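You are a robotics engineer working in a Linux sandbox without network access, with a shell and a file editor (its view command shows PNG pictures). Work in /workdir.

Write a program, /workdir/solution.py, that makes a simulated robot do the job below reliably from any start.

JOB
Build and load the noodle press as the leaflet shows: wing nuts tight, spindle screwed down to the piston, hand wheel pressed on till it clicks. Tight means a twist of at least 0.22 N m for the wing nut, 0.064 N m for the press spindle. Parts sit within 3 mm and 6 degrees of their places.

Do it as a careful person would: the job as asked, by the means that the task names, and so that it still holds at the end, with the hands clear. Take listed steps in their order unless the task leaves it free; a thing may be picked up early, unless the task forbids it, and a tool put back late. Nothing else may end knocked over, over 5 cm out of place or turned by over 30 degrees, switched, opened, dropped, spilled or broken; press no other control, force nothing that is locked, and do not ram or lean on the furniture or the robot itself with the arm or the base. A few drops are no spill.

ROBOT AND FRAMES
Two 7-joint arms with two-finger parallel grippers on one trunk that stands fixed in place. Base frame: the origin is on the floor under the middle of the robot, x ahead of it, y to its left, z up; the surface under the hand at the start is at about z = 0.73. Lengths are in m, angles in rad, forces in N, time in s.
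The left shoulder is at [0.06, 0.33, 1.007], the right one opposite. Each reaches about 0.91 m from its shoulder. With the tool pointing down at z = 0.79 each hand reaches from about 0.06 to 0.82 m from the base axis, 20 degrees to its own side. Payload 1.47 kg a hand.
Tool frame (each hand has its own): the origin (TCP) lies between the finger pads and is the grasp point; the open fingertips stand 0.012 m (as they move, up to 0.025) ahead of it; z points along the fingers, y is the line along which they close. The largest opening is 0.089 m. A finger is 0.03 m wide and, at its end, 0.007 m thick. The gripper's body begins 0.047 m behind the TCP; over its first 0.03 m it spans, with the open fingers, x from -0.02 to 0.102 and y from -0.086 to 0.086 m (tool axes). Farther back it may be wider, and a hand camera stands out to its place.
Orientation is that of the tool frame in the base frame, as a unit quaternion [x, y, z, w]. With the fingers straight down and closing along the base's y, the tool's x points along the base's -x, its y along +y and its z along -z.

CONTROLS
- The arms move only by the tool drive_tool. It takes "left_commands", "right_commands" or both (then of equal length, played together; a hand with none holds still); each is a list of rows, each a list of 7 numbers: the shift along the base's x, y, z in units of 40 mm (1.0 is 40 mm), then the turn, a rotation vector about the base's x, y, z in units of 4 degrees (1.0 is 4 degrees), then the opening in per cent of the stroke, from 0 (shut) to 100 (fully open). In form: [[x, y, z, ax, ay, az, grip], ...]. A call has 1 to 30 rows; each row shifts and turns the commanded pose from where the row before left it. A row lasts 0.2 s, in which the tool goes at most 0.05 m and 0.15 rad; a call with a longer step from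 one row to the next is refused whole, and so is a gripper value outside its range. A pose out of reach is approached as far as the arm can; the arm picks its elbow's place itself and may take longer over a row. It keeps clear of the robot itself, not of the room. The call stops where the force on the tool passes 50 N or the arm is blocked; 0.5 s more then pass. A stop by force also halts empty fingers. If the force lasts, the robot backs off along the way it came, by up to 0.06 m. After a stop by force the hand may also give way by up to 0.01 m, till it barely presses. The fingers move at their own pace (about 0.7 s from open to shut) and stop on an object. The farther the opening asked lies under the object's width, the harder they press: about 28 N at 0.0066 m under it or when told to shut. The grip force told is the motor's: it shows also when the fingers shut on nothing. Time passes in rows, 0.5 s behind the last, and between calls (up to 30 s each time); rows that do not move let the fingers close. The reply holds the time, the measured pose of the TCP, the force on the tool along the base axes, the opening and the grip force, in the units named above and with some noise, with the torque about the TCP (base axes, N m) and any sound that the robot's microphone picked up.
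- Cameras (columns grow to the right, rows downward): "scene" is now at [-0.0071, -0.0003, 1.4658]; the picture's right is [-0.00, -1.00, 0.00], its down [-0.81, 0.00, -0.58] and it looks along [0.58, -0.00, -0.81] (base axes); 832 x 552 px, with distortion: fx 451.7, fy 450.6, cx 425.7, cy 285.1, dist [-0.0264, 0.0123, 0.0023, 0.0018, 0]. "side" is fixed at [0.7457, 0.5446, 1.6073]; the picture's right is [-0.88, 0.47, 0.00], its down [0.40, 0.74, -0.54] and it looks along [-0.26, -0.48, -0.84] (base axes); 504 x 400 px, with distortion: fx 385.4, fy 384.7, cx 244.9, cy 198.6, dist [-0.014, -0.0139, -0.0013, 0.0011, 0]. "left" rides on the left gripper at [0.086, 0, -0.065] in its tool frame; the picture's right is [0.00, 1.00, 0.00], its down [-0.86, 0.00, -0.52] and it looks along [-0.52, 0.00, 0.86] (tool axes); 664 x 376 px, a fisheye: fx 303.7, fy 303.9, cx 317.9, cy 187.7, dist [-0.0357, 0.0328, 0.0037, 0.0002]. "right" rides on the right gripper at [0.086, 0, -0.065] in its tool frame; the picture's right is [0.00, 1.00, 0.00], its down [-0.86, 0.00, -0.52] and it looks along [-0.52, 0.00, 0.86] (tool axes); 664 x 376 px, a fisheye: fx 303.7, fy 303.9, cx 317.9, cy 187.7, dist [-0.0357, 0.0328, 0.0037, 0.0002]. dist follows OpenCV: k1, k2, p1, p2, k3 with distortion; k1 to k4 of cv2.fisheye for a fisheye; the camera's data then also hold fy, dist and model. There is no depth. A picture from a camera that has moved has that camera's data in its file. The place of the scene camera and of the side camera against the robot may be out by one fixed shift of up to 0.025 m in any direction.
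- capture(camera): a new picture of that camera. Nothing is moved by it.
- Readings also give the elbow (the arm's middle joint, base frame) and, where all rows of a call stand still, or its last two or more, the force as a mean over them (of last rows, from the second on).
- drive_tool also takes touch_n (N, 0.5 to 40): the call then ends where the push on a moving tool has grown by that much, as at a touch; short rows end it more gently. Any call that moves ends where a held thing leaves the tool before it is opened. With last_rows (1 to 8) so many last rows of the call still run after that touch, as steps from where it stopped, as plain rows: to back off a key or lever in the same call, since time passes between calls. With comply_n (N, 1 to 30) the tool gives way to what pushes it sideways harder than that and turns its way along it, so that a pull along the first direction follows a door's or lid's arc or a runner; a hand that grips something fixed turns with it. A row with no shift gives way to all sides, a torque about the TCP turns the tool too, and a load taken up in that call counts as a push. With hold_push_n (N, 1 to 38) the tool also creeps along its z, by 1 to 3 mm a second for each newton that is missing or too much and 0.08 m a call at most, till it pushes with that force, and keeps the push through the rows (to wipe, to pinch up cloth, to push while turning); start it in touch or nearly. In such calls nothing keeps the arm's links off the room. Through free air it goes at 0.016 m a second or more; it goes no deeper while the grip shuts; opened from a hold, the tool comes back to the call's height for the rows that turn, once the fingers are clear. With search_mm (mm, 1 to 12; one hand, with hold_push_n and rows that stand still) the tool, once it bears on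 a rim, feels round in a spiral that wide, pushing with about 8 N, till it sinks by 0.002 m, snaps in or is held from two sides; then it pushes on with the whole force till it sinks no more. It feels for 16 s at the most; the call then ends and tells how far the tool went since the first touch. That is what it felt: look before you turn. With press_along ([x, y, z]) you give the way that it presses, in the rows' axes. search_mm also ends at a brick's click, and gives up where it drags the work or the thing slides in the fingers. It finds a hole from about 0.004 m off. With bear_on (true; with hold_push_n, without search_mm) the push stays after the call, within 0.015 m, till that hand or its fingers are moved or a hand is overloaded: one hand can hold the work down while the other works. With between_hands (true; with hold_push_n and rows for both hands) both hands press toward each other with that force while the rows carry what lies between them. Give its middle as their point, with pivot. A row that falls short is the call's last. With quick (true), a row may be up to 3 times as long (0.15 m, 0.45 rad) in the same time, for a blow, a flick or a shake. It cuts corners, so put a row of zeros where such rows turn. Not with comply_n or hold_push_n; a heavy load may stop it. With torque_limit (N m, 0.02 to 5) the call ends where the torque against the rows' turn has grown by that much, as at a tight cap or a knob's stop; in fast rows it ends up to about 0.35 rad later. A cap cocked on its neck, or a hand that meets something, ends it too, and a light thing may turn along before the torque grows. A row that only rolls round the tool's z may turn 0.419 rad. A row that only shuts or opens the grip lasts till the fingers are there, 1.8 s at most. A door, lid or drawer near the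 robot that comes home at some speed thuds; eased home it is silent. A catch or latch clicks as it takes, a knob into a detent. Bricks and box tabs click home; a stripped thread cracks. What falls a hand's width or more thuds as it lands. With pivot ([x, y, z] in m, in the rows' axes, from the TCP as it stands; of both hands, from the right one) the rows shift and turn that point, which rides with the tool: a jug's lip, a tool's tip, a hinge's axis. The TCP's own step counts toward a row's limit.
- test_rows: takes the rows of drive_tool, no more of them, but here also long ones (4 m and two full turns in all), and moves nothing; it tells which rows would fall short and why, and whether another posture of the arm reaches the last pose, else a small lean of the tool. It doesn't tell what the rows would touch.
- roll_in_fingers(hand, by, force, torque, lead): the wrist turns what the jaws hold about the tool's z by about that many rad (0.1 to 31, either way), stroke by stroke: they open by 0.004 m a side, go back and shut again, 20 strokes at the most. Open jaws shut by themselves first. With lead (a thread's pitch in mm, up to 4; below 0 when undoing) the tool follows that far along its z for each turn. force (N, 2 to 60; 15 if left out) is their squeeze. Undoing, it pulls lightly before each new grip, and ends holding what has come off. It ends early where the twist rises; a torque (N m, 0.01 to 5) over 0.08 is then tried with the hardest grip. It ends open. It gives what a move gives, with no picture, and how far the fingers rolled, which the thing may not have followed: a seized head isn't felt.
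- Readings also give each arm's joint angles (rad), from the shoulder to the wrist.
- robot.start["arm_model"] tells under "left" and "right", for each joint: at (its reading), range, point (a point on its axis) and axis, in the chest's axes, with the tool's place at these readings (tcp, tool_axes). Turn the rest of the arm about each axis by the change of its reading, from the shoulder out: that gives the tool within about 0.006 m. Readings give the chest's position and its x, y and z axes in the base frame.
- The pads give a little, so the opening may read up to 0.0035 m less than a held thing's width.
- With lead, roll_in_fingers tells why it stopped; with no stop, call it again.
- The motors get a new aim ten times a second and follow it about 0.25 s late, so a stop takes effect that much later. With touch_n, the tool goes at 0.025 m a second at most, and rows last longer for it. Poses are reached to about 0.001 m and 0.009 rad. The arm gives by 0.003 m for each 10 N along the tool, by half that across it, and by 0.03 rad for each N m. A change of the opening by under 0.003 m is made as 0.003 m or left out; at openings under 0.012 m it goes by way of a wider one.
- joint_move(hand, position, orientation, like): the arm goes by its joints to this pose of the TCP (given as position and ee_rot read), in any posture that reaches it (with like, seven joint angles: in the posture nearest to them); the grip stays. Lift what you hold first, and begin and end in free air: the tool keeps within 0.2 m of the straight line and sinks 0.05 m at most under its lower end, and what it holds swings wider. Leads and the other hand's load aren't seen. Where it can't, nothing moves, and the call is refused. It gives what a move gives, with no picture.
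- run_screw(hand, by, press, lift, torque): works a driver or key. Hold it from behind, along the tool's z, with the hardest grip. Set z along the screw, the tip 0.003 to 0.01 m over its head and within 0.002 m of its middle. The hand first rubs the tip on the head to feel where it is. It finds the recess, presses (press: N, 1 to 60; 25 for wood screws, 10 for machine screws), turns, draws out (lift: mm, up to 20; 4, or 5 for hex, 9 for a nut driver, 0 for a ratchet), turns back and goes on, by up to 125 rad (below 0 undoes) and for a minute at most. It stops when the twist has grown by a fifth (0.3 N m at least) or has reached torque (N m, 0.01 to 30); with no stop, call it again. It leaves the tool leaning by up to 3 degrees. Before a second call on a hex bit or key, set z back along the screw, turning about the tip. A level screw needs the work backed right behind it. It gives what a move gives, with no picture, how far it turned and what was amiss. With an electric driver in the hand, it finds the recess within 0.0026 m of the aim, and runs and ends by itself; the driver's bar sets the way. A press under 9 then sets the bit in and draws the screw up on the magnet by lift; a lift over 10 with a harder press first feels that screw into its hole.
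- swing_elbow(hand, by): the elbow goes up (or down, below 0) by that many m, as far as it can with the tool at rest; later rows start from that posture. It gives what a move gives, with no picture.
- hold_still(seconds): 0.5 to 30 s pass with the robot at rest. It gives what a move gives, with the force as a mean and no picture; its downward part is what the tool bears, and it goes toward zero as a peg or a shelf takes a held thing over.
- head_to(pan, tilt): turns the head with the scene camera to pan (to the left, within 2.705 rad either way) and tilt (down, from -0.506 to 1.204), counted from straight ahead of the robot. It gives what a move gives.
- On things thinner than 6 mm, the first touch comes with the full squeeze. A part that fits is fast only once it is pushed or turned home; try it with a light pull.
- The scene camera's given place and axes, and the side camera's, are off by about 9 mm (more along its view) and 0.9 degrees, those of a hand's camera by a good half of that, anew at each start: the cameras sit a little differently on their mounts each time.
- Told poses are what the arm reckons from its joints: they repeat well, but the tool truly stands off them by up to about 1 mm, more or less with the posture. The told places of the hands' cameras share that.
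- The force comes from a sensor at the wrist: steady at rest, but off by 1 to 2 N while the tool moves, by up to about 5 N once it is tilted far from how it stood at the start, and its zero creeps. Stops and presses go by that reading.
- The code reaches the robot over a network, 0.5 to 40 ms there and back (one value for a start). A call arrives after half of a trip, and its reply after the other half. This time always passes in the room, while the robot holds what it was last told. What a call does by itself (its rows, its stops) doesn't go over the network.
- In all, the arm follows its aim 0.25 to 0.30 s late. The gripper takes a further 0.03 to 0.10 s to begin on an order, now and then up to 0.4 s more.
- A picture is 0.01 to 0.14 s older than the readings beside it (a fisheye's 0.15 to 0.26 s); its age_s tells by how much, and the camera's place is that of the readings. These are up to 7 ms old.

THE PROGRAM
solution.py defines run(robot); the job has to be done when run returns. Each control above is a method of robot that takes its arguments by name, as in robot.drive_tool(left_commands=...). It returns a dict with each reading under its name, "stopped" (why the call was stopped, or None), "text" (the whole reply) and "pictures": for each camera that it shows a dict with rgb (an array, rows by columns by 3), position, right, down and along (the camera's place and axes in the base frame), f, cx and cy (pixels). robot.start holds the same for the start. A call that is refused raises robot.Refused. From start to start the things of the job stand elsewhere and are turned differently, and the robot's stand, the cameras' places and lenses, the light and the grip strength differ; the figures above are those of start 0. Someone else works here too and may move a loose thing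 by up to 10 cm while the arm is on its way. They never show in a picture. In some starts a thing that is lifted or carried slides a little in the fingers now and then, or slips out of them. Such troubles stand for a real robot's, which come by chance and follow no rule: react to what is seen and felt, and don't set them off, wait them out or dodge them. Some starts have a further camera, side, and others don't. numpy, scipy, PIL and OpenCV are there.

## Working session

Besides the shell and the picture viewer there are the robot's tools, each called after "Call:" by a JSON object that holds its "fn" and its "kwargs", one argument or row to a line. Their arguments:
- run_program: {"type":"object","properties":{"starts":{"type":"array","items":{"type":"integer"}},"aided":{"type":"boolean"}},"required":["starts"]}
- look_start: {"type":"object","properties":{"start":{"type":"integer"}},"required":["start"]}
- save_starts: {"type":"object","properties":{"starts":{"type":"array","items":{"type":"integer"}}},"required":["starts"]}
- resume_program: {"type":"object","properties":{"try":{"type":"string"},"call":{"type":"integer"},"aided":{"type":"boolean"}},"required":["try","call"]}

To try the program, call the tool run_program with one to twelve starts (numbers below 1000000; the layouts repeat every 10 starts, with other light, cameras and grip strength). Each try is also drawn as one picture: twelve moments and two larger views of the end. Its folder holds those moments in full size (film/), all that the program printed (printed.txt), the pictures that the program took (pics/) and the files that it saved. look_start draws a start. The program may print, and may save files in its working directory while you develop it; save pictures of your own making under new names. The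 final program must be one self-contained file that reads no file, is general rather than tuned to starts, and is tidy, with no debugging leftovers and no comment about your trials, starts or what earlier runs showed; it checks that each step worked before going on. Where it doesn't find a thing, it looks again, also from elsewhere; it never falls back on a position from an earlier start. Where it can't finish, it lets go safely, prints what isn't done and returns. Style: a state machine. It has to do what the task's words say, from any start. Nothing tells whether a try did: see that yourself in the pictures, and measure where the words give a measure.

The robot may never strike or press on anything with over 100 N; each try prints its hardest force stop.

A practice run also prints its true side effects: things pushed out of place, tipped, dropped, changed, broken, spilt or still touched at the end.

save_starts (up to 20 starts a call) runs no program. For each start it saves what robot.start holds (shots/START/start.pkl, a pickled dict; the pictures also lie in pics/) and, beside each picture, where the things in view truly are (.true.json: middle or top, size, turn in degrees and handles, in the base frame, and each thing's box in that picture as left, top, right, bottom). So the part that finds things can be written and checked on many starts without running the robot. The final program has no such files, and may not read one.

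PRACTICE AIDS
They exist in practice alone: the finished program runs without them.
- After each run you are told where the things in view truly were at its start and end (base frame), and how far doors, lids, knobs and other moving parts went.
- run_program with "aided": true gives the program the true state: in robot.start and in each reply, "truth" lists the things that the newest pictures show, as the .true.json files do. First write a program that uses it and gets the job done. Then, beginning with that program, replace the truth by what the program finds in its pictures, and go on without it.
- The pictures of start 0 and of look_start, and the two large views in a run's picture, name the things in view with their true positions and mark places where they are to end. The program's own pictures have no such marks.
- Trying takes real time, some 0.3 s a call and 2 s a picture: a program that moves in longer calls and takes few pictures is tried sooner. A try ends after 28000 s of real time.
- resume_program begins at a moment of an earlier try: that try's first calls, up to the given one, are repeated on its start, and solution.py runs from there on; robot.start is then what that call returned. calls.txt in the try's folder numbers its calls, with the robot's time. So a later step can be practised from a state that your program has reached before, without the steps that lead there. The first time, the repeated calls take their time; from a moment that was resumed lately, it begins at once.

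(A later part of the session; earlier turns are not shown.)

```bash
cd /workdir && cat src/90_job.py
```

```text
# ---------------------------------------------------------------- the job

# For the left hand, mirrored for the right one: x, y, heading and lean.
LOOKOUTS = [(0.40, 0.22, -160, -10), (0.45, 0.0, -160, -10), (0.62, 0.02, -170, 0), (0.66, 0.28, -150, 0),
            (0.60, 0.15, -90, 0), (0.68, 0.02, -20, -30), (0.72, 0.28, 0, -30), (0.42, 0.22, 0, -25),
            (0.55, 0.32, 80, 0), (0.60, 0.50, 80, 0)]
LOOKOUT_HEIGHT = 0.98
PARKING = (0.30, 0.50, 1.10)
OFFSETS = grid(spaced(-0.004, 0.004, 0.0004), spaced(-0.004, 0.004, 0.0004), [0.0])
PROBES = 14
WOUND_UP = 135
PATIENCE = 12


def lookouts(arm, place, rolls):
    """Tool poses from which the camera sees the place from several sides."""
    over = pointing((min(place[0], 0.74), place[1], max(LOOKOUT_HEIGHT, place[2] + 0.09)), 0)
    return [arm.drawn_in(arm.with_roll(over, roll) @ frame((0.05, 0, 0))) for roll in rolls]


def likely_near(offset, spread):
    """A weight for each of the offsets at which a part is tried on its seat."""
    return 1 / (1 + ((OFFSETS - offset)[:, :2] ** 2).sum(1) / spread ** 2) ** 2


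def after_miss(offset, cue):
    """How a try that stood on the rim changes these weights: the mouth is not there, but rather where the cue points."""
    away = (OFFSETS - offset)[:, :2]
    distance = np.linalg.norm(away, axis=1) + 1e-9
    return (1 - 0.95 * np.exp(-0.5 * (distance / 0.00045) ** 2)) * np.exp(np.clip(away @ cue[:2] / distance, -2, 2))


class Job:
    """A state machine: each state is a method that returns the next one."""

    def __init__(self, robot):
        self.robot = robot
        self.faults = (Trouble, robot.Refused, ValueError, IndexError, cv2.error)
        self.arms = [Arm(robot, "left", 1), Arm(robot, "right", -1)]
        self.bench, self.steps = Bench(), leaflet_steps()
        self.plan, self.views = None, []
        self.held, self.sighted = None, None
        self.begin_step()

    def begin_step(self):
        self.tries, self.shunned, self.turned, self.fastened = 0, [], 0.0, False

    def run(self, state=None):
        state = state or self.survey
        while state:
            try:
                state = state()
            except self.faults as trouble:
                print(f"{self.step.kind}: {trouble}")
                for base in self.bench.loose("base"):
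                    base.missing = "passed its limit" in str(trouble)
                self.tries += 1
                state = self.recover if self.tries < PATIENCE + 4 else self.give_up

    # The step at hand

    @property
    def remaining(self):
        return self.steps[len(self.bench.built):]

    @property
    def step(self):
        return (self.remaining or self.steps[-1:])[0]

    @property
    def in_hand(self):
        """The part that is held, at the pose that it has now."""
        return replace(self.plan.thing, pose=self.plan.arm.pose @ self.held)

    @property
    def way_home(self):
        """The state that completes this step once its part is in the seat."""
        return {"wing nut": self.screw, "spindle": self.screw, "wheel": self.press, "seal": self.wipe}.get(self.step.kind, self.release)

    def sits(self, thing):
        aside, above, tilt = self.bench.offset(thing, self.step)
        return np.hypot(aside, above) < 0.003 and tilt < 5 and (self.fastened or not self.step.catch)

    def mounted(self, thing):
        """Whether the thing is on its thread or pin, so that it must not be lifted."""
        aside, above, tilt = self.bench.offset(thing, self.step)
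        return thing.kind == self.step.kind and self.step.catch and aside < 0.005 and tilt < 12 and -0.006 < above < self.step.catch + 0.004

    # Moving about

    def room_for(self, arm):
        if self.held is not None and arm is self.plan.arm:
            return clearance(arm, self.bench.obstacles(self.plan.thing), arm.width, (self.plan.thing.shape, self.held))
        return clearance(arm, self.bench.obstacles(), max(arm.width, arm.opening))

    def travel(self, arm, goal):
        """While it is not known where the press stands, the way leads high over it."""
        arm.follow(route(arm, goal, self.room_for(arm), CRUISING_HEIGHT if self.bench.loose("base") else LOOKOUT_HEIGHT - 0.005))
        if arm.elbow[2] < SHOULDER[2] + 0.03:
            arm.lift_elbow()

    def park(self, arm):
        """Brings the arm to its own side; where rows do not get there, by its joints from high over the table."""
        parking = pointing(np.multiply(PARKING, (1, arm.side, 1)), 30 * arm.side)
        try:
            if gap(arm.aim, parking) > 0.02:
                self.travel(arm, parking)
        except Trouble:
            arm.lift_elbow()
            arm.drive(line(arm.aim, shifted(arm.aim, (PARKING[2] - arm.aim[2, 3]) * UP), 0.02))
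            if arm.pose[2, 3] < PARKING[2] - 0.06:
                raise
        if arm.drift > 0.35 or gap(arm.aim, parking) > 0.02:
            arm.straighten_out(parking)

    def make_room_for(self, arm):
        for other in self.arms:
            if other is not arm or arm.drift > 0.7:
                self.park(other)

    def looks_from(self, arm, tools):
        self.make_room_for(arm)
        arm.opening, views = FULL_OPENING, []
        room = self.room_for(arm)
        for tool in filter(lambda tool: room(tool) > SAFE, tools):
            self.travel(arm, tool)
            views.append(arm.look())
        return views

    # Finding and planning

    def survey(self):
        """Looks the table over with both hands, learns how their cameras sit and finds every part.
        A later survey looks from other places."""
        views, bench = [], self.bench
        for arm in self.arms:
            strays = bool(bench.things) * RANDOM.uniform(-1, 1, np.shape(LOOKOUTS)) * (0.04, 0.05, 10, 8)
            own = self.looks_from(arm, [arm.drawn_in(pointing((x, y * arm.side, LOOKOUT_HEIGHT), heading * arm.side, lean))
                                        for x, y, heading, lean in LOOKOUTS + strays])
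            correction = mount_error(own)
            arm.mount = arm.mount @ correction
            for view in own:
                view.pose = view.pose @ correction
            views += own
        bench.things = bench.things or [find_leaflet(views)]
        bench.take_stock(views, WORK_AREA)
        bench.clutter = find_clutter(views, bench.things)
        return self.choose

    def search(self):
        """Looks from all sides at the place where the part was last."""
        thing = self.plan.thing
        arm = min(self.arms, key=lambda arm: np.linalg.norm(arm.shoulder - thing.middle))
        views = self.looks_from(arm, lookouts(arm, thing.middle, range(-125, 126, 50)))
        self.bench.take_stock(views, [(at - 0.16, at + 0.16) for at in thing.middle[:2]])
        return self.survey if thing.missing else self.choose

    def choose(self):
        """Ticks the step off if its part sits. Else plans a move: to the seat, or first to where a better grasp can be had."""
        self.plan, bench, step = None, self.bench, self.step
        if not self.remaining:
            return self.finish
        if self.tries >= PATIENCE:
            return self.give_up
        if not (bench.loose(step.kind) and bench.loose("base")):
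            raise Trouble("the part is not to be seen")
        seat = bench.seat(step)
        thing = min(bench.loose(step.kind), key=lambda thing: gap(thing.pose, seat.poses[0]))
        if self.sits(thing):
            thing.pose = upright(thing, bench.place(step)[2, 3])
            bench.built.append(thing)
            self.begin_step()
            return self.choose
        self.tries += 1
        planner = bench.planner(bench.burden(thing))
        seats = [seat] * (planner.thing is thing)
        if not self.mounted(thing):
            seats = itertools.chain(seats, [replace(seat, final=False)] * (planner.thing.kind == step.kind == "spindle"),
                                    bench.free_seats(planner.thing, tilt_of(planner.thing.pose) - 45 if planner.fallen else 0))
        self.plan = next(filter(None, (planner.plan(self.arms, seat, self.shunned) for seat in seats)), None)
        if not (self.plan or self.mounted(thing)):
            self.plan = planner.dragging(self.arms)
        if not self.plan:
            raise Trouble("no grasp reaches the part")
        return self.approach

    # Taking a part

    def approach(self):
        """Brings the open hand near the part and looks whether it still stands there."""
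        plan, arm = self.plan, self.plan.arm
        self.make_room_for(arm)
        arm.opening, self.views = plan.take.opening, []
        self.travel(arm, backed_off(plan.take.part @ plan.grasp.pose, HOVER))
        self.sight_part(0.005)
        return self.take if plan.seat else self.drag

    def sight_part(self, reach):
        """Looks at the part and carries the planned grasp over to where it is seen; gives the tool's pose.
        Views from one side may leave the height of a lying part open: then it is kept as it was."""
        plan, thing, known = self.plan, self.plan.thing, self.bench.things
        self.views.append(plan.arm.look())
        stands = tilt_of(thing.pose) < 1
        for views, freedoms in ((self.views[-1:] if stands else self.views, None), (self.views, None if stands else ON_TABLE)):
            seen = tracked(thing, views, known, reach, freedoms)
            if 0 < seen.score < 0.15:
                break
            if seen.score > 0.8 * sure(thing.kind) and abs(seen.middle[2] - thing.middle[2]) < 0.005:
                plan.take.part = seen.pose @ np.linalg.inv(thing.pose) @ plan.take.part
                thing.pose = seen.pose
                return plan.take.part @ plan.grasp.pose
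        raise Trouble("the part is no longer where it was")

    def take(self):
        """Puts the fingers around the part, measures it between them and shuts them."""
        plan, arm, grasp = self.plan, self.plan.arm, self.plan.grasp
        tool = backed_off(plan.take.part @ grasp.pose, 0.007 * grasp.by_wall)
        arm.move(backed_off(tool, 0.045))
        if arm.feel(tool, 0.005):
            self.shunned.append((arm, grasp))
            raise Trouble("the hand met something on its way to the part")
        arm.follow([tool])
        tool = self.sight_part(0.003)
        if grasp.by_wall:
            arm.move(backed_off(tool, 0.006))
            arm.feel(backed_off(tool, -0.004), 0.0007, 2.5)
            if arm.pose[2, 3] > tool[2, 3] - 0.0009:
                arm.set_opening(0)
                arm.set_opening(plan.take.opening)
                arm.feel(backed_off(tool, -0.008), 0.0007, 4.0)
        elif gap(tool, arm.pose) > 0.001:
            arm.move(tool)
        arm.set_opening(grasp.shut)
        if not arm.grips(grasp):
            raise Trouble("the fingers did not shut on the part")
        self.held = np.linalg.inv(arm.pose) @ plan.take.part
        self.held[1, 3] = np.linalg.inv(grasp.pose)[1, 3]
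        if self.mounted(plan.thing):
            arm.move(plumb((*plan.leave.part[:2, 3], arm.aim[2, 3]), arm.aim))
            return self.way_home
        self.sighted = self.sight_hold(arm.look(), self.held, 0.0015)
        if self.sighted.score > 0.3:
            self.held[1, 3] = self.sighted.pose[1, 3]
        return self.carry

    def drag(self):
        """Sets the shut fingers on a part that no grasp reaches, and draws it along the table."""
        plan, arm = self.plan, self.plan.arm
        tool = plan.take.part @ plan.grasp.pose
        arm.move(tool)
        arm.feel(shifted(tool, -0.01 * UP), 0.0007, 2.5)
        shift = (plan.leave.part - plan.take.part)[:3, 3] * (1, 1, 0)
        arm.drive(line(arm.aim, shifted(arm.aim, shift), 0.003), hold_push_n=3.5, press_along=(-UP).tolist())
        plan.thing.pose, arm.aim = plan.leave.part, arm.pose
        arm.move(backed_off(shifted(tool, shift), 0.05), 0.008)
        return self.search

    def sight_hold(self, view, held, reach):
        """The part in the tool's frame, as the view shows it: it may have slid between the pads or swung about their middle."""
        plan, pose, across = self.plan, view.tool @ held, view.tool[:3, 1]
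        pads = carry(view.tool, (0, 0, fingertip(plan.grasp.width) - 0.006))
        freedoms = np.array([[*across, 0, 0, 0], [*UP, 0, 0, 0], [*np.cross(across, pose[:3, 3] - pads), *across]])
        seen, score = fit(plan.thing.shape, pose, [view], freedoms, reach, held=True)
        return Thing(plan.thing.kind, np.linalg.inv(view.tool) @ seen, score)

    def check_hold(self, view):
        """Makes sure that the part is still held, and allows for what it has slid since it was last seen."""
        if not self.plan.arm.grips(self.plan.grasp):
            raise Trouble("the part has left the fingers")
        near, far = (self.sight_hold(view, self.sighted.pose, reach) for reach in (0.0015, 0.008))
        seen = far if far.score > near.score + 0.08 else near
        change = seen.pose @ np.linalg.inv(self.sighted.pose)
        if seen.score > 0.3 and np.linalg.norm(seen.skin - self.sighted.skin, axis=1).max() > 0.0025:
            self.held, self.sighted = change @ self.held, seen
            if tilt_of(change) > 8 and self.plan.seat.final:
                raise Trouble("the part has swung in the fingers")

    # Putting it in place

    def carry(self):
        """Lifts the part and brings it over its seat, looking first from the side and then from straight above."""
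        plan, arm = self.plan, self.plan.arm
        lifts = np.array([shifted(arm.aim, height * UP) for height in np.arange(0.035, 0.19, 0.01)])
        free = self.bench.obstacles(plan.thing).around(arm.aim[:3, 3]).distances(plan.thing.shape, lifts @ self.held).min(1)
        arm.move(arm.drawn_in(lifts[np.argmax(free > 0.008)]), 0.008)
        over = shifted(plan.leave.part, (plan.seat.mouth + 0.03 - plan.leave.part[2, 3]) * UP) @ np.linalg.inv(self.held)
        if plan.seat.final and plan.thing.kind in THREADS:
            over = arm.with_roll(over, WOUND_UP)
            plan.leave.part[:3, :3] = (over @ self.held)[:3, :3]
        back, room = -0.03 * over[:3, 0] * (1, 1, 0) / np.linalg.norm(over[:2, 0]), self.room_for(arm)
        asides = (arm.drawn_in(shifted(over, carry(turn("z", yaw), back) + height * UP))
                  for height in (0.015, 0.06, 0.12) for yaw in (0, 40, -40, 80, -80) if plan.seat.on_press)
        self.views = []
        for tool in [*itertools.islice(filter(lambda tool: room(tool) > SAFE, asides), 1), over]:
            self.travel(arm, tool)
            self.views.append(arm.look())
        return self.align

    def align(self):
        """Measures how the part sits in the fingers and where its seat is, with the same camera."""
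        plan = self.plan
        self.check_hold(self.views[-1])
        if plan.seat.on_press:
            for view in self.views:
                view.hide(Thing(plan.thing.kind, view.tool @ self.held))
            self.bench.sight_press(self.views, self.step.receiver, self.bench.besides(plan.thing))
            poses = self.bench.seat(self.step).poses
            plan.leave.part = poses[np.einsum("nij,ij->n", poses[:, :3, :3], plan.leave.part[:3, :3]).argmax()]
        return self.loosen if plan.grasp.by_wall and plan.seat.on_press else self.insert

    def loosen(self):
        """The seal clings to the inner finger: the outer one is opened clear of the die, and the inner one takes it in alone."""
        plan, arm = self.plan, self.plan.arm
        arm.move(shifted(plan.leave.part, (plan.seat.mouth + 0.003 - plan.leave.part[2, 3]) * UP) @ np.linalg.inv(self.held))
        width = arm.width
        arm.set_opening(width + 0.011)
        self.held[1, 3] += np.sign(self.held[1, 3]) * (arm.width - width) / 2
        plan.leave.drop = 0.0
        return self.insert

    def insert(self):
        """Lowers the part by feel; where it stands on a rim, it is tried a little to the side, the way the rim pushes it."""
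        plan, arm = self.plan, self.plan.arm
        rim = plan.seat.mouth - plan.leave.part[2, 3]
        enough = plan.leave.drop + np.clip(0.6 * (rim - plan.leave.drop), 0.002, 0.005)
        belief, unloaded, self.turned = likely_near(0, 0.0012), arm.force, 0.0
        for probe in range(PROBES):
            seated = plan.leave.part @ np.linalg.inv(self.held)
            aimed, level = shifted(seated, OFFSETS[belief.argmax()]), max(rim, plan.leave.drop) + 0.004
            arm.move(shifted(aimed, level * UP))
            above, unloaded = arm.pose, (unloaded + arm.force) / 2
            self.lower(aimed, level)
            reached, slid = (arm.pose - seated)[:3, 3], (arm.pose - above)[:3, 3]
            if reached[2] < enough or not plan.seat.on_press:
                return self.way_home if plan.seat.final else self.release
            if reached[2] < rim - 0.007:
                rim, belief = reached[2], likely_near(reached, 0.0008)
            belief = belief ** 0.85 * after_miss(reached, 2 * (arm.force - unloaded) + 600 * slid)
            if probe % 4 == 3 and not plan.grasp.by_wall:
                self.check_hold(arm.look())
        arm.move(shifted(arm.aim, 0.02 * UP), 0.005)
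        raise Trouble("the part does not go into its seat")

    def lower(self, seated, level):
        """Goes down from this level over the seat till something is felt, slowly at both ends of the way."""
        arm, last = self.plan.arm, self.plan.leave.drop or -0.003
        for height, step, push in ((max(level - 0.03, last), 0.001, self.step.push), (last + 0.007, 0.004, 6.0), (last, 0.001, 5.0)):
            if height < level and arm.feel(shifted(seated, height * UP), step, push):
                break
            level = min(level, height)

    def screw(self):
        """Turns the part down its thread stroke by stroke, with a light push, till it bears."""
        arm, thread = self.plan.arm, THREADS[self.step.kind]
        while self.turned < 2 * thread.whole:
            if arm.wrist_roll < 45 - WOUND_UP:
                self.regrip(thread)
            before = arm.wrist_roll
            stopped = arm.roll(before + WOUND_UP, thread.pace, 0.0015, torque_limit=thread.bearing)
            self.turned += before - arm.wrist_roll
            if stopped and self.turned < 0.6 * thread.whole:
                raise Trouble("the thread binds before the part is down")
            if stopped:
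                return self.tighten
        raise Trouble("the thread does not take")

    def regrip(self, thread):
        """Opens, turns back by a stroke and shuts again, at the height from which the part is driven home."""
        arm, grasp = self.plan.arm, self.plan.grasp
        height = self.bench.place(self.step)[2, 3] + thread.tips + fingertip(grasp.width)
        arm.set_opening(thread.clear)
        arm.roll(-thread.stroke, 22, arm.aim[2, 3] - height)
        arm.set_opening(0)
        if not arm.grips(grasp):
            raise Trouble("the part is not on its thread")

    def tighten(self):
        """Twists on in small steps till the wrist feels the twist that is wanted."""
        plan, arm, thread = self.plan, self.plan.arm, THREADS[self.step.kind]
        arm.set_opening(thread.clear)
        slack = arm.resting_twist()
        arm.set_opening(0)
        if arm.wrist_roll < 70 - WOUND_UP:
            self.regrip(thread)
        for _ in range(32):
            arm.roll(2.5, 2.5)
            if arm.torque[2] - slack > thread.tight and arm.resting_twist() - slack > 0.85 * thread.tight:
                self.fastened, plan.leave.opening = True, thread.clear
                return self.release
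        self.tries += 1
        return self.screw if self.tries < PATIENCE else self.recover

    def press(self):
        """Lets go of the wheel on its pin and presses on its hub with the shut fingers till it clicks."""
        plan, arm = self.plan, self.plan.arm
        plan.thing.pose, arm.sounds = self.in_hand.pose, ""
        arm.set_opening(plan.leave.opening)
        self.held, place = None, self.bench.place(self.step)
        on_hub = plumb(carry(place, (plan.thing.shape.high[2] + fingertip(0)) * UP), arm.aim)
        arm.move(backed_off(on_hub, 0.016))
        arm.set_opening(0)
        for push in (25, 31, 37):
            arm.feel(backed_off(on_hub, -0.04), 0.002, push)
            self.fastened = any(sound in arm.sounds for sound in ("snap", "click"))
            if self.fastened:
                break
        arm.move(backed_off(on_hub, 0.04), 0.008)
        if not self.fastened:
            raise Trouble("the wheel does not click")
        plan.thing.pose = place
        arm.set_opening(FULL_OPENING)
        return self.check

    def wipe(self):
        """Wipes the seal off the inner finger against the die's wall, till it is seen to lie in the die."""
        plan, arm, thing = self.plan, self.plan.arm, self.plan.thing
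        seated, opening = arm.aim, arm.opening
        thing.pose, self.held = self.bench.place(self.step), None
        for spread in (0.022, 0.025, 0.028):
            arm.set_opening(opening)
            if gap(arm.aim, seated) > 0.01:
                arm.move(backed_off(seated, 0.03))
                arm.feel(seated, 0.001)
            arm.set_opening(opening + spread)
            arm.set_opening(opening + 0.011)
            arm.move(backed_off(seated, 0.05), 0.008)
            if lines(thing, self.bench.named(self.step.receiver), arm.look()):
                return self.choose
        raise Trouble("the seal does not stay in the die")

    def release(self):
        """Lets go and draws the hand back. A part that is not left standing comes to rest in its own way."""
        plan, arm, thing = self.plan, self.plan.arm, self.plan.thing
        thing.pose, stands = self.in_hand.pose, tilt_of(plan.leave.part) < 1
        if stands:
            thing.pose = upright(thing, plan.leave.part[2, 3] - self.fastened * self.step.catch)
        arm.set_opening(plan.leave.opening)
        self.held = None
        arm.move(backed_off(arm.aim, 0.05), 0.008)
        return self.check if stands else self.search

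    def check(self):
        """Looks whether the part stands where it was left; in doubt, from other sides too."""
        plan, arm, thing = self.plan, self.plan.arm, self.plan.thing
        views, slips = [arm.look()], range(0, 41, 10) if thing.kind == "wing nut" else [0]
        for tool in [*lookouts(arm, thing.middle, np.clip(arm.wrist_roll + np.array([0, -70, 70]), -140, 140)), None]:
            seen = max((tracked(replace(thing, pose=thing.pose @ turn("z", slip)), views, self.bench.things, 0.003)
                        for slip in slips), key=lambda fit: fit.score)
            if seen.score > sure(thing.kind) and (not plan.seat.final or self.sits(seen)):
                thing.pose = seen.pose
                return self.choose
            if tool is None:
                raise Trouble("the part is not seen where it was left")
            views += self.looks_from(arm, [tool])

    # When something has gone wrong, and at the end

    def recover(self):
        """Sets down what the hand still holds, or draws the empty hand back to look for the part."""
        if not self.plan:
            return self.survey if self.tries < PATIENCE else self.give_up
        plan, arm, thing = self.plan, self.plan.arm, self.plan.thing
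        if self.held is not None:
            thing.pose = self.in_hand.pose
            arm.set_opening(plan.grasp.shut)
            if plan.grasp.by_wall and arm.grips(plan.grasp):
                self.held[1, 3] = self.sighted.pose[1, 3]
                return self.carry
            if arm.grips(plan.grasp) and not self.mounted(thing):
                return self.divert
            if not self.mounted(thing):
                thing.pose = upright(thing, TABLE)
            self.held = None
        arm.set_opening(max(plan.take.opening, arm.opening))
        arm.drive(line(arm.aim, arm.drawn_in(backed_off(arm.aim, 0.05)), 0.008))
        arm.lift_elbow()
        return self.search

    def divert(self):
        """Finds a free spot for the held part, from where it can be taken anew."""
        plan = self.plan
        planner, grasp = self.bench.planner(plan.thing), replace(plan.grasp, pose=np.linalg.inv(self.held))
        for seat in self.bench.free_seats(plan.thing, 90):
            leave = planner.leaving(plan.arm, grasp, seat, planner.others.around(seat.poses[0, :3, 3]), 7.0)
            if leave.part is not None:
                plan.seat, plan.leave = seat, leave
                return self.carry
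        raise Trouble("there is no spot to set the part down")

    def give_up(self):
        """Lowers what is still held till it touches, lets go of it and tells what is left."""
        print("Not done:", ", ".join(step.kind for step in self.remaining))
        with contextlib.suppress(*self.faults):
            if self.held is not None:
                arm = self.plan.arm
                arm.feel(shifted(arm.aim, (TABLE - arm.aim[2, 3]) * UP), 0.003)
                arm.set_opening(arm.width + 0.02)
                self.held = None
                arm.move(backed_off(arm.aim, 0.05), 0.008)
        return self.finish

    def finish(self):
        for arm in self.arms:
            with contextlib.suppress(*self.faults):
                self.park(arm)


def run(robot):
    Job(robot).run()
```

```bash
cd /workdir && cat src/85_bench.py src/80_steps.py src/60_arm.py
```

```text
# ---------------------------------------------------------------- what is known of the table

STOCK = {"base": 1, "stand": 1, "yoke": 1, "bridge": 1, "bowl": 1, "sieve": 1, "brass die": 1, "copper die": 1,
         "black die": 1, "wheel": 1, "seal": 1, "barrel": 1, "long pillar": 2, "short pillar": 2, "piston": 1,
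         "dough": 1, "wing nut": 2, "spindle": 1}
SPINDLE_AT_REST = 80
TILTS = np.array([0, 20, 35, 60, 75, 90])


def upright(thing, z):
    return standing(*thing.middle[:2], z, yaw_of(thing.pose))


def resting(shape, tilt, spin):
    """The pose in which the shape, spun about its own axis and tilted, touches a table under the origin."""
    pose = turn("YZ", tilt, spin)
    return shifted(pose, -np.r_[carry(pose, shape.middle)[:2], carry(pose, shape.skin)[:, 2].min()])


class Bench:
    """The things of the job, those of them that are built into the press, and points on all other things."""

    def __init__(self):
        self.things, self.built, self.clutter = [], [], np.zeros((0, 3))

    def named(self, kind):
        return next((thing for thing in self.built + self.things if thing.kind == kind), None)

    def loose(self, kind):
        return [thing for thing in self.things if thing.kind == kind and thing not in self.built and not thing.missing]

    def besides(self, thing):
        return [other for other in self.things if other is not thing]

    def obstacles(self, without=None):
        return Obstacles(np.vstack([np.zeros((1, 3)), *(other.skin for other in self.besides(without))]))

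    def planner(self, thing):
        return Planner(thing, self.besides(thing), self.clutter)

    def burden(self, thing):
        """A loose part that lies on the thing, or else the thing itself."""
        lifted = thing.skin + 0.012 * UP
        return next((other for kind in PATCHES for other in self.loose(kind)
                     if other is not thing and other.holds(lifted, 0.001).any()), thing)

    def place(self, step):
        """Where the step's part is to stand."""
        base = self.named("base").pose
        spot = carry(self.named(step.receiver).pose, step.place)
        inward = (carry(base, (0, ROD_Y, 0)) - spot) * (0.5, 0.5, 0)
        return standing(*(spot + inward * min(1, step.play / (np.linalg.norm(inward) + 1e-9))), yaw_of(base))

    def seat(self, step):
        place = self.place(step)
        turns = range(0, 360, 180 if step.kind in ("yoke", "bridge") else 15)
        poses = np.array([shifted(place, step.catch * UP) @ turn("z", yaw) for yaw in turns])
        return Seat(poses, place[2, 3] - step.place[2] + step.mouth, step.slide)

    def offset(self, thing, step):
        """How far the thing is from the step's place: to the side, upward, and in tilt."""
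        away, tilt = thing.middle - carry(self.place(step), thing.shape.middle), tilt_of(thing.pose)
        return np.linalg.norm(away[:2]), away[2], min(tilt, 180 - tilt) if thing.kind in REVERSIBLE else tilt

    def free_seats(self, thing, most_tilt):
        """Seats on the bare table, well within the reach of both hands; the most upright and the best first.
        In the last of them the thing lies as it does now."""
        others = self.obstacles(thing).sparse
        spots = grid(spaced(0.33, 0.62, 0.02), spaced(-0.34, 0.34, 0.02), [TABLE])
        free = cKDTree(np.vstack([others.points, self.clutter])[:, :2]).query(spots[:, :2])[0]
        far = np.linalg.norm(np.abs(spots) - SHOULDER * (1, -1, 1), axis=1)
        costs = np.maximum(far - 0.66, 0) + 0.1 * np.linalg.norm(spots - thing.middle, axis=1) - 2 * np.minimum(free, 0.11)
        chosen = []
        for _ in range(6):
            chosen.append(spots[costs.argmin()])
            costs[np.linalg.norm(spots - chosen[-1], axis=1) < 0.07] = np.inf
        tilts = [SPINDLE_AT_REST] if thing.kind == "spindle" else sorted({*TILTS[TILTS <= most_tilt], round(tilt_of(thing.pose))})
        for tilt, spot in itertools.product(tilts, chosen):
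            rests = [resting(thing.shape, tilt, spin) for spin in range(0, 360, 90 if tilt else 360)]
            poses = np.array([standing(*spot, yaw) @ rest for yaw in range(0, 360, 15) for rest in rests])
            poses = poses[others.distances(thing.shape, poses).min(1) > 0.02]
            if len(poses):
                yield Seat(poses, poses[0, 2, 3] + 0.002, 0.014, final=False, on_press=False)

    def move_press(self, pose):
        base = self.named("base")
        change = pose @ np.linalg.inv(base.pose)
        for thing in (base, *self.built):
            thing.pose = change @ thing.pose

    def sight_press(self, views, receiver, known):
        """Measures the base anew, with all that stands on it, and then the part that receives the next one.
        Where the base is not in clear sight, that part alone shows that the press has not moved."""
        base, receiver = self.named("base"), self.named(receiver)
        for reach in (0.002, 0.005):
            seen = tracked(base, views, known, reach)
            base_seen = seen.score > 0.44
            if base_seen:
                self.move_press(seen.pose)
                break
        if receiver is not base:
            seen = tracked(receiver, views, known, 0.002, SLIDING)
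            if base_seen and seen.score > 0.6 * sure(receiver.kind):
                receiver.pose = seen.pose
        if not base_seen and seen.score < 0.6 * sure(receiver.kind):
            base.missing = True
            raise Trouble("the press is not where it was")

    def take_stock(self, views, area):
        """Checks the loose things in the area against the views, and looks there for those that are missing."""
        for thing in self.things:
            inside = all(low < at < high for at, (low, high) in zip(thing.middle, area))
            if inside and thing.kind != "leaflet" and thing not in self.built:
                self.check_on(thing, views)
        chart = Chart(views, area)
        for kind, count in STOCK.items():
            known = [thing for thing in self.things if not thing.missing]
            for new in find(kind, count - sum(thing.kind == kind for thing in known), chart, known):
                lost = [thing for thing in self.things if thing.kind == kind and thing.missing]
                self.update(min(lost, key=lambda thing: gap(thing.pose, new.pose)), new) if lost else self.things.append(new)

    def check_on(self, thing, views):
        known = [other for other in self.things if not other.missing]
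        seen = fitted(thing, views, known, 0.003)
        if seen.score < 0.5 and thing.kind in PATCHES:
            seen = max(seen, fitted(thing, views, known, 0.008, FREE), key=lambda fit: fit.score + 0.05 * (fit is seen))
        thing.missing = True
        if seen.score > sure(thing.kind):
            self.update(thing, seen)

    def update(self, thing, seen):
        if thing.kind == "base":
            self.move_press(seen.pose)
        thing.pose, thing.missing = seen.pose, False
        for floor in (TABLE, TABLE + PLATE):
            if tilt_of(thing.pose) < 4 and abs(thing.pose[2, 3] - floor) < 0.003:
                thing.pose = upright(thing, floor)


# ---------------------------------------------------------------- the leaflet's steps

@dataclass(frozen=True)
class Step:
    """One part to put in place. In the frame of the part that receives it: its place, and the height of the mouth.
    It may be let slide so far, and be aimed by so much play toward the press's axis.
    A part with a catch stops that high over its place and is screwed or pressed from there.
    The push is that with which it feels for the mouth."""
    kind: str
    receiver: str
    place: tuple
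    mouth: float
    slide: float = 0.0
    play: float = 0.0
    catch: float = 0.0
    push: float = 3.5


def leaflet_steps():
    tip, yoke = ROD_TOP + 0.003, PLATE + 0.050
    bridge = yoke + EYE + 0.070

    def on_rods(kind, z, **more):
        return [Step(kind, "base", (side * ROD_X, ROD_Y, z), tip, **more) for side in SIDES]

    return [Step("bowl", "base", (0, ROD_Y, PLATE), RING_TOP),
            Step("copper die", "base", (-DIE_X, DIE_Y, PLATE), RING_TOP),
            Step("black die", "base", (DIE_X, DIE_Y, PLATE), RING_TOP),
            Step("sieve", "bowl", (0, 0, 0.005), 0.012, play=0.003),
            *on_rods("short pillar", PLATE, slide=0.06),
            Step("yoke", "base", (0, ROD_Y, yoke), tip, slide=0.01),
            Step("brass die", "yoke", (0, 0, 0), EYE, slide=0.003, play=0.0004),
            Step("seal", "brass die", (0, 0, 0.012), 0.024, slide=0.014, play=0.0004),
            Step("barrel", "brass die", (0, 0, 0.016), 0.024, play=0.0004),
            Step("dough", "barrel", (0, 0, -0.012), 0.050, slide=0.04, play=0.0004),
            Step("piston", "barrel", (0, 0, 0.036), 0.050, slide=0.01, play=0.0004),
            *on_rods("long pillar", yoke + EYE, slide=0.02),
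            Step("bridge", "base", (0, ROD_Y, bridge), tip),
            *on_rods("wing nut", bridge + EYE, catch=0.008),
            Step("spindle", "bridge", (0, 0, -0.006), 0.020, catch=0.008),
            Step("wheel", "spindle", (0, 0, 0.064), 0.075, catch=0.004, push=8.0)]


@dataclass(frozen=True)
class Thread:
    """How a part is screwed home. In degrees: the whole turn, that of a stroke and that of a row. The height of the
    fingertips over the part's place, and the opening that clears it. The twists at which it bears and is tight."""
    whole: float
    stroke: float
    pace: float
    tips: float
    clear: float
    bearing: float
    tight: float


THREADS = {"wing nut": Thread(2100, 180, 22, 0.0035, 0.056, 0.15, 0.42),
           "spindle": Thread(1400, 270, 12, 0.0510, 0.044, 0.09, 0.16)}


# ---------------------------------------------------------------- the arms

SHOULDER = np.array([0.06, 0.33, 1.007])
UPPER_ARM, FOREARM = 0.298, 0.351
ARM_SPAN, FULL_SPAN = 0.640, 0.645
WRIST_RANGE = np.radians(155)


class Trouble(Exception):
    """Something did not go as planned; the job takes stock and tries again."""


def pointing(position, heading, lean=0.0, roll=0.0):
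    """A tool pose: the camera toward the heading, the gripper leaning toward the camera and rolled sideways."""
    return frame(position) @ turn("ZYX", heading, lean, 180 + roll)


def plumb(position, tool):
    """A tool pose that points straight down and closes along the same line as the given one."""
    return standing(*position, yaw_of(tool)) @ turn("y", 180)


def line(start, goal, step, turn_step=0.12):
    """The poses along the shortest way from the start to the goal, the start left out."""
    twist = np.r_[goal[:3, 3] - start[:3, 3], Rotation.from_matrix(goal[:3, :3] @ start[:3, :3].T).as_rotvec()]
    count = int(max(np.linalg.norm(twist[:3]) / step, np.linalg.norm(twist[3:]) / turn_step)) + 1
    return [twisted(start, twist * (k + 1) / count) for k in range(count)]


class Arm:
    def __init__(self, robot, name, side):
        self.robot, self.name, self.side = robot, name, side
        self.shoulder = SHOULDER * (1, side, 1)
        self.opening, self.sounds = FULL_OPENING, ""
        self.read(robot.start)
        self.aim = self.pose
        picture = robot.start["pictures"][name]
        self.mount = frame((picture["position"] - self.pose[:3, 3]) @ camera_axes(picture))
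        self.wood = np.median(View(picture, self.pose, self.width, self.mount).colours_over_table(), 0)

    def read(self, reply):
        self.reply = reply
        self.pose = frame(reply[f"{self.name}_position"], Rotation.from_quat(reply[f"{self.name}_ee_rot"]).as_matrix())
        self.width = reply[f"{self.name}_width"]
        self.squeeze = reply[f"{self.name}_finger_force"]
        self.force = np.array(reply.get(f"{self.name}_mean force", reply[f"{self.name}_contact_force"]))
        self.torque = np.array(reply[f"{self.name}_torque"])
        self.joints, self.elbow = reply[f"{self.name}_joint angles"], reply[f"{self.name}_elbow"]
        self.sounds += "".join(line for line in reply["text"].splitlines() if "heard" in line)

    @property
    def wrist_roll(self):
        return np.degrees(self.posture(self.aim)[6])

    @property
    def drift(self):
        """How far the arm has left its plain posture as it worked: by an elbow that went sideways or a wrist that flipped."""
        return max(abs(self.joints[2]), abs(self.joints[4]) - 1.2, np.pi * (self.joints[5] < 0))

    def grips(self, grasp):
        return abs(self.width - (grasp.shut or grasp.width)) < 0.004 and self.squeeze > 1.2

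    def wrist(self, tools):
        """Where the wrist's middle stands for these tool poses: it sits off the tool's axis, toward the shoulder."""
        along = tools[..., :3, 2]
        flange = tools[..., :3, 3] - 0.247 * along
        inward = self.shoulder - flange
        inward = inward - (inward * along).sum(-1, keepdims=True) * along
        return flange + 0.076 * inward / np.linalg.norm(inward, axis=-1, keepdims=True)

    def stretch(self, tools):
        return np.linalg.norm(self.wrist(tools) - self.shoulder, axis=-1)

    def bend(self, tools):
        """How well the tool, on its swing from straight down, stays out of line with the forearm: there the wrist may flip."""
        away, along = self.wrist(tools) - self.shoulder, tools[..., :3, 2]
        span, ahead = np.linalg.norm(away, axis=-1), away[..., :2] @ (1, 1j)
        dip = np.arccos(np.clip((span ** 2 + FOREARM ** 2 - UPPER_ARM ** 2) / (2 * span * FOREARM), -1, 1)) - np.arcsin(away[..., 2] / span)
        level = along[..., :2] @ (1, 1j) * np.abs(ahead) / ahead
        return np.hypot(np.maximum(-level.real * np.sin(dip) - along[..., 2] * np.cos(dip), 0), level.imag)

    def bearing(self, tools):
        away = tools[..., :3, 3] - 0.247 * tools[..., :3, 2] - self.shoulder
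        return np.arctan2(away[..., 1], away[..., 0])

    def posture(self, tools):
        """Tool poses as position, swing away from straight down and roll of the wrist."""
        along = tools[..., :3, 2]
        axis = np.cross(-UP, along)
        sine = np.linalg.norm(axis, axis=-1, keepdims=True) + 1e-12
        swing = axis / sine * np.arctan2(sine, -along[..., 2:])
        level = Rotation.from_rotvec(-swing).apply(np.array(tools[..., :3, 0]))
        roll = wrapped(np.arctan2(level[..., 1], level[..., 0]) - self.bearing(tools), 2 * np.pi)
        return np.concatenate([tools[..., :3, 3], swing, roll[..., None]], -1)

    def tool_in(self, posture):
        swung = frame(posture[:3], Rotation.from_rotvec(posture[3:6]).as_matrix())
        return swung @ pointing((0, 0, 0), np.degrees(posture[6] + self.bearing(swung @ turn("x", 180))))

    def drawn_in(self, tool):
        """The pose, brought toward the shoulder as far as it takes to be in reach."""
        away = (self.wrist(tool) - self.shoulder) * (1, 1, 0)
        return shifted(tool, -1.1 * max(self.stretch(tool) - ARM_SPAN, 0) * away / np.linalg.norm(away))

    def sweep(self, start, goal):
        """The poses from the start to the goal on a way that never winds the wrist past its end."""
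        first, last = self.posture(start), self.posture(goal)
        if gap(start, self.aim) < 0.3 and np.trace(start[:3, :3].T @ self.aim[:3, :3]) > 2.99:
            first[6] = self.side * self.joints[6] + wrapped(first[6] - self.side * self.joints[6], 2 * np.pi)
        change = last - first
        turning = np.linalg.norm(change[3:6]) + abs(change[6] + self.bearing(goal) - self.bearing(start))
        count = int(max(np.linalg.norm(change[:3]) / 0.035, turning / 0.125)) + 1
        return [self.drawn_in(self.tool_in(first + change * k / count)) for k in range(1, count)] + [goal]

    def rows(self, poses):
        steps = zip([self.aim, *poses], poses)
        grip = float(np.clip(100 * self.opening / FULL_OPENING, 0, 100))
        return [[*((b[:3, 3] - a[:3, 3]) / 0.04).tolist(),
                 *(Rotation.from_matrix(b[:3, :3] @ a[:3, :3].T).as_rotvec(degrees=True) / 4).tolist(), grip] for a, b in steps]

    def drive(self, poses, **options):
        """Goes through the poses, a row for each; tells why the arm stopped on the way, if it did."""
        for first in range(0, len(poses), 30):
            batch = poses[first:first + 30]
            self.read(self.robot.drive_tool(**{f"{self.name}_commands": self.rows(batch)}, **options))
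            self.aim = batch[-1]
            if self.reply["stopped"] or gap(self.aim, self.pose) > 0.012:
                self.aim = self.pose
                return self.reply["stopped"] or "the arm fell short"
        return None

    def follow(self, poses):
        """Goes through the poses in free air and comes to rest."""
        dense = [pose for a, b in zip([self.aim, *poses], poses) for pose in line(a, b, 0.045, 0.14)]
        stopped = self.drive(dense + poses[-1:] * 3)
        if stopped:
            raise Trouble(stopped)
        self.aim = line(self.aim, self.pose, np.inf, np.inf)[0] if gap(self.aim, self.pose) > 0.003 else self.eased()

    def eased(self):
        """The aim, moved part of the way to the reading: the joints' coarse steps average out, a lasting offset does not."""
        turn_off = Rotation.from_matrix(self.pose[:3, :3] @ self.aim[:3, :3].T).as_rotvec()
        return twisted(self.aim, 0.35 * np.r_[self.pose[:3, 3] - self.aim[:3, 3], turn_off])

    def move(self, goal, step=0.015):
        self.follow(line(self.aim, goal, step, 0.08))

    def feel(self, goal, step, push=3.5):
        """Goes toward the goal until the tool touches something; tells whether it did."""
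        stopped = self.drive(line(self.aim, goal, step, 0.03) + [goal], touch_n=push)
        if stopped and "force on the tool" not in stopped:
            raise Trouble(stopped)
        return bool(stopped)

    def with_roll(self, tool, degrees):
        """The pose, turned about the tool's axis till the wrist's roll is that many degrees."""
        return tool @ turn("z", np.degrees(self.posture(tool)[6]) - degrees)

    def roll(self, degrees, pace, advance=0.0, **options):
        """Turns the tool about its own axis and moves it along it; tells why it stopped early, if it did."""
        shares = (*spaced(0, 1, pace / abs(degrees))[1:], 1, 1)
        return self.drive([self.aim @ frame(share * advance * UP) @ turn("z", share * degrees) for share in shares], **options)

    def lift_elbow(self):
        self.read(self.robot.swing_elbow(hand=self.name, by=0.4))

    def straighten_out(self, goal):
        """Goes by the joints to a pose in free air near the shoulder, and into the plain posture."""
        like = np.array([-self.side * self.bearing(goal), -0.6, 0, 2.2, 0, 1.55, self.side * self.posture(goal)[6]])
        self.read(self.robot.joint_move(hand=self.name, position=goal[:3, 3].tolist(), like=like.tolist(),
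                                        orientation=Rotation.from_matrix(goal[:3, :3]).as_quat().tolist()))
        self.aim = self.pose

    def resting_twist(self):
        """The torque about the upright, as the mean of a few readings at rest."""
        twists = [self.torque[2]]
        for _ in range(2):
            self.drive([self.aim])
            twists.append(self.torque[2])
        return np.mean(twists)

    def set_opening(self, opening):
        self.opening = min(opening, FULL_OPENING)
        self.drive([self.aim] * 3)

    def look(self):
        picture = self.robot.capture(camera=self.name)["pictures"][self.name]
        return View(picture, self.pose, self.width, self.mount, self.wood)
```

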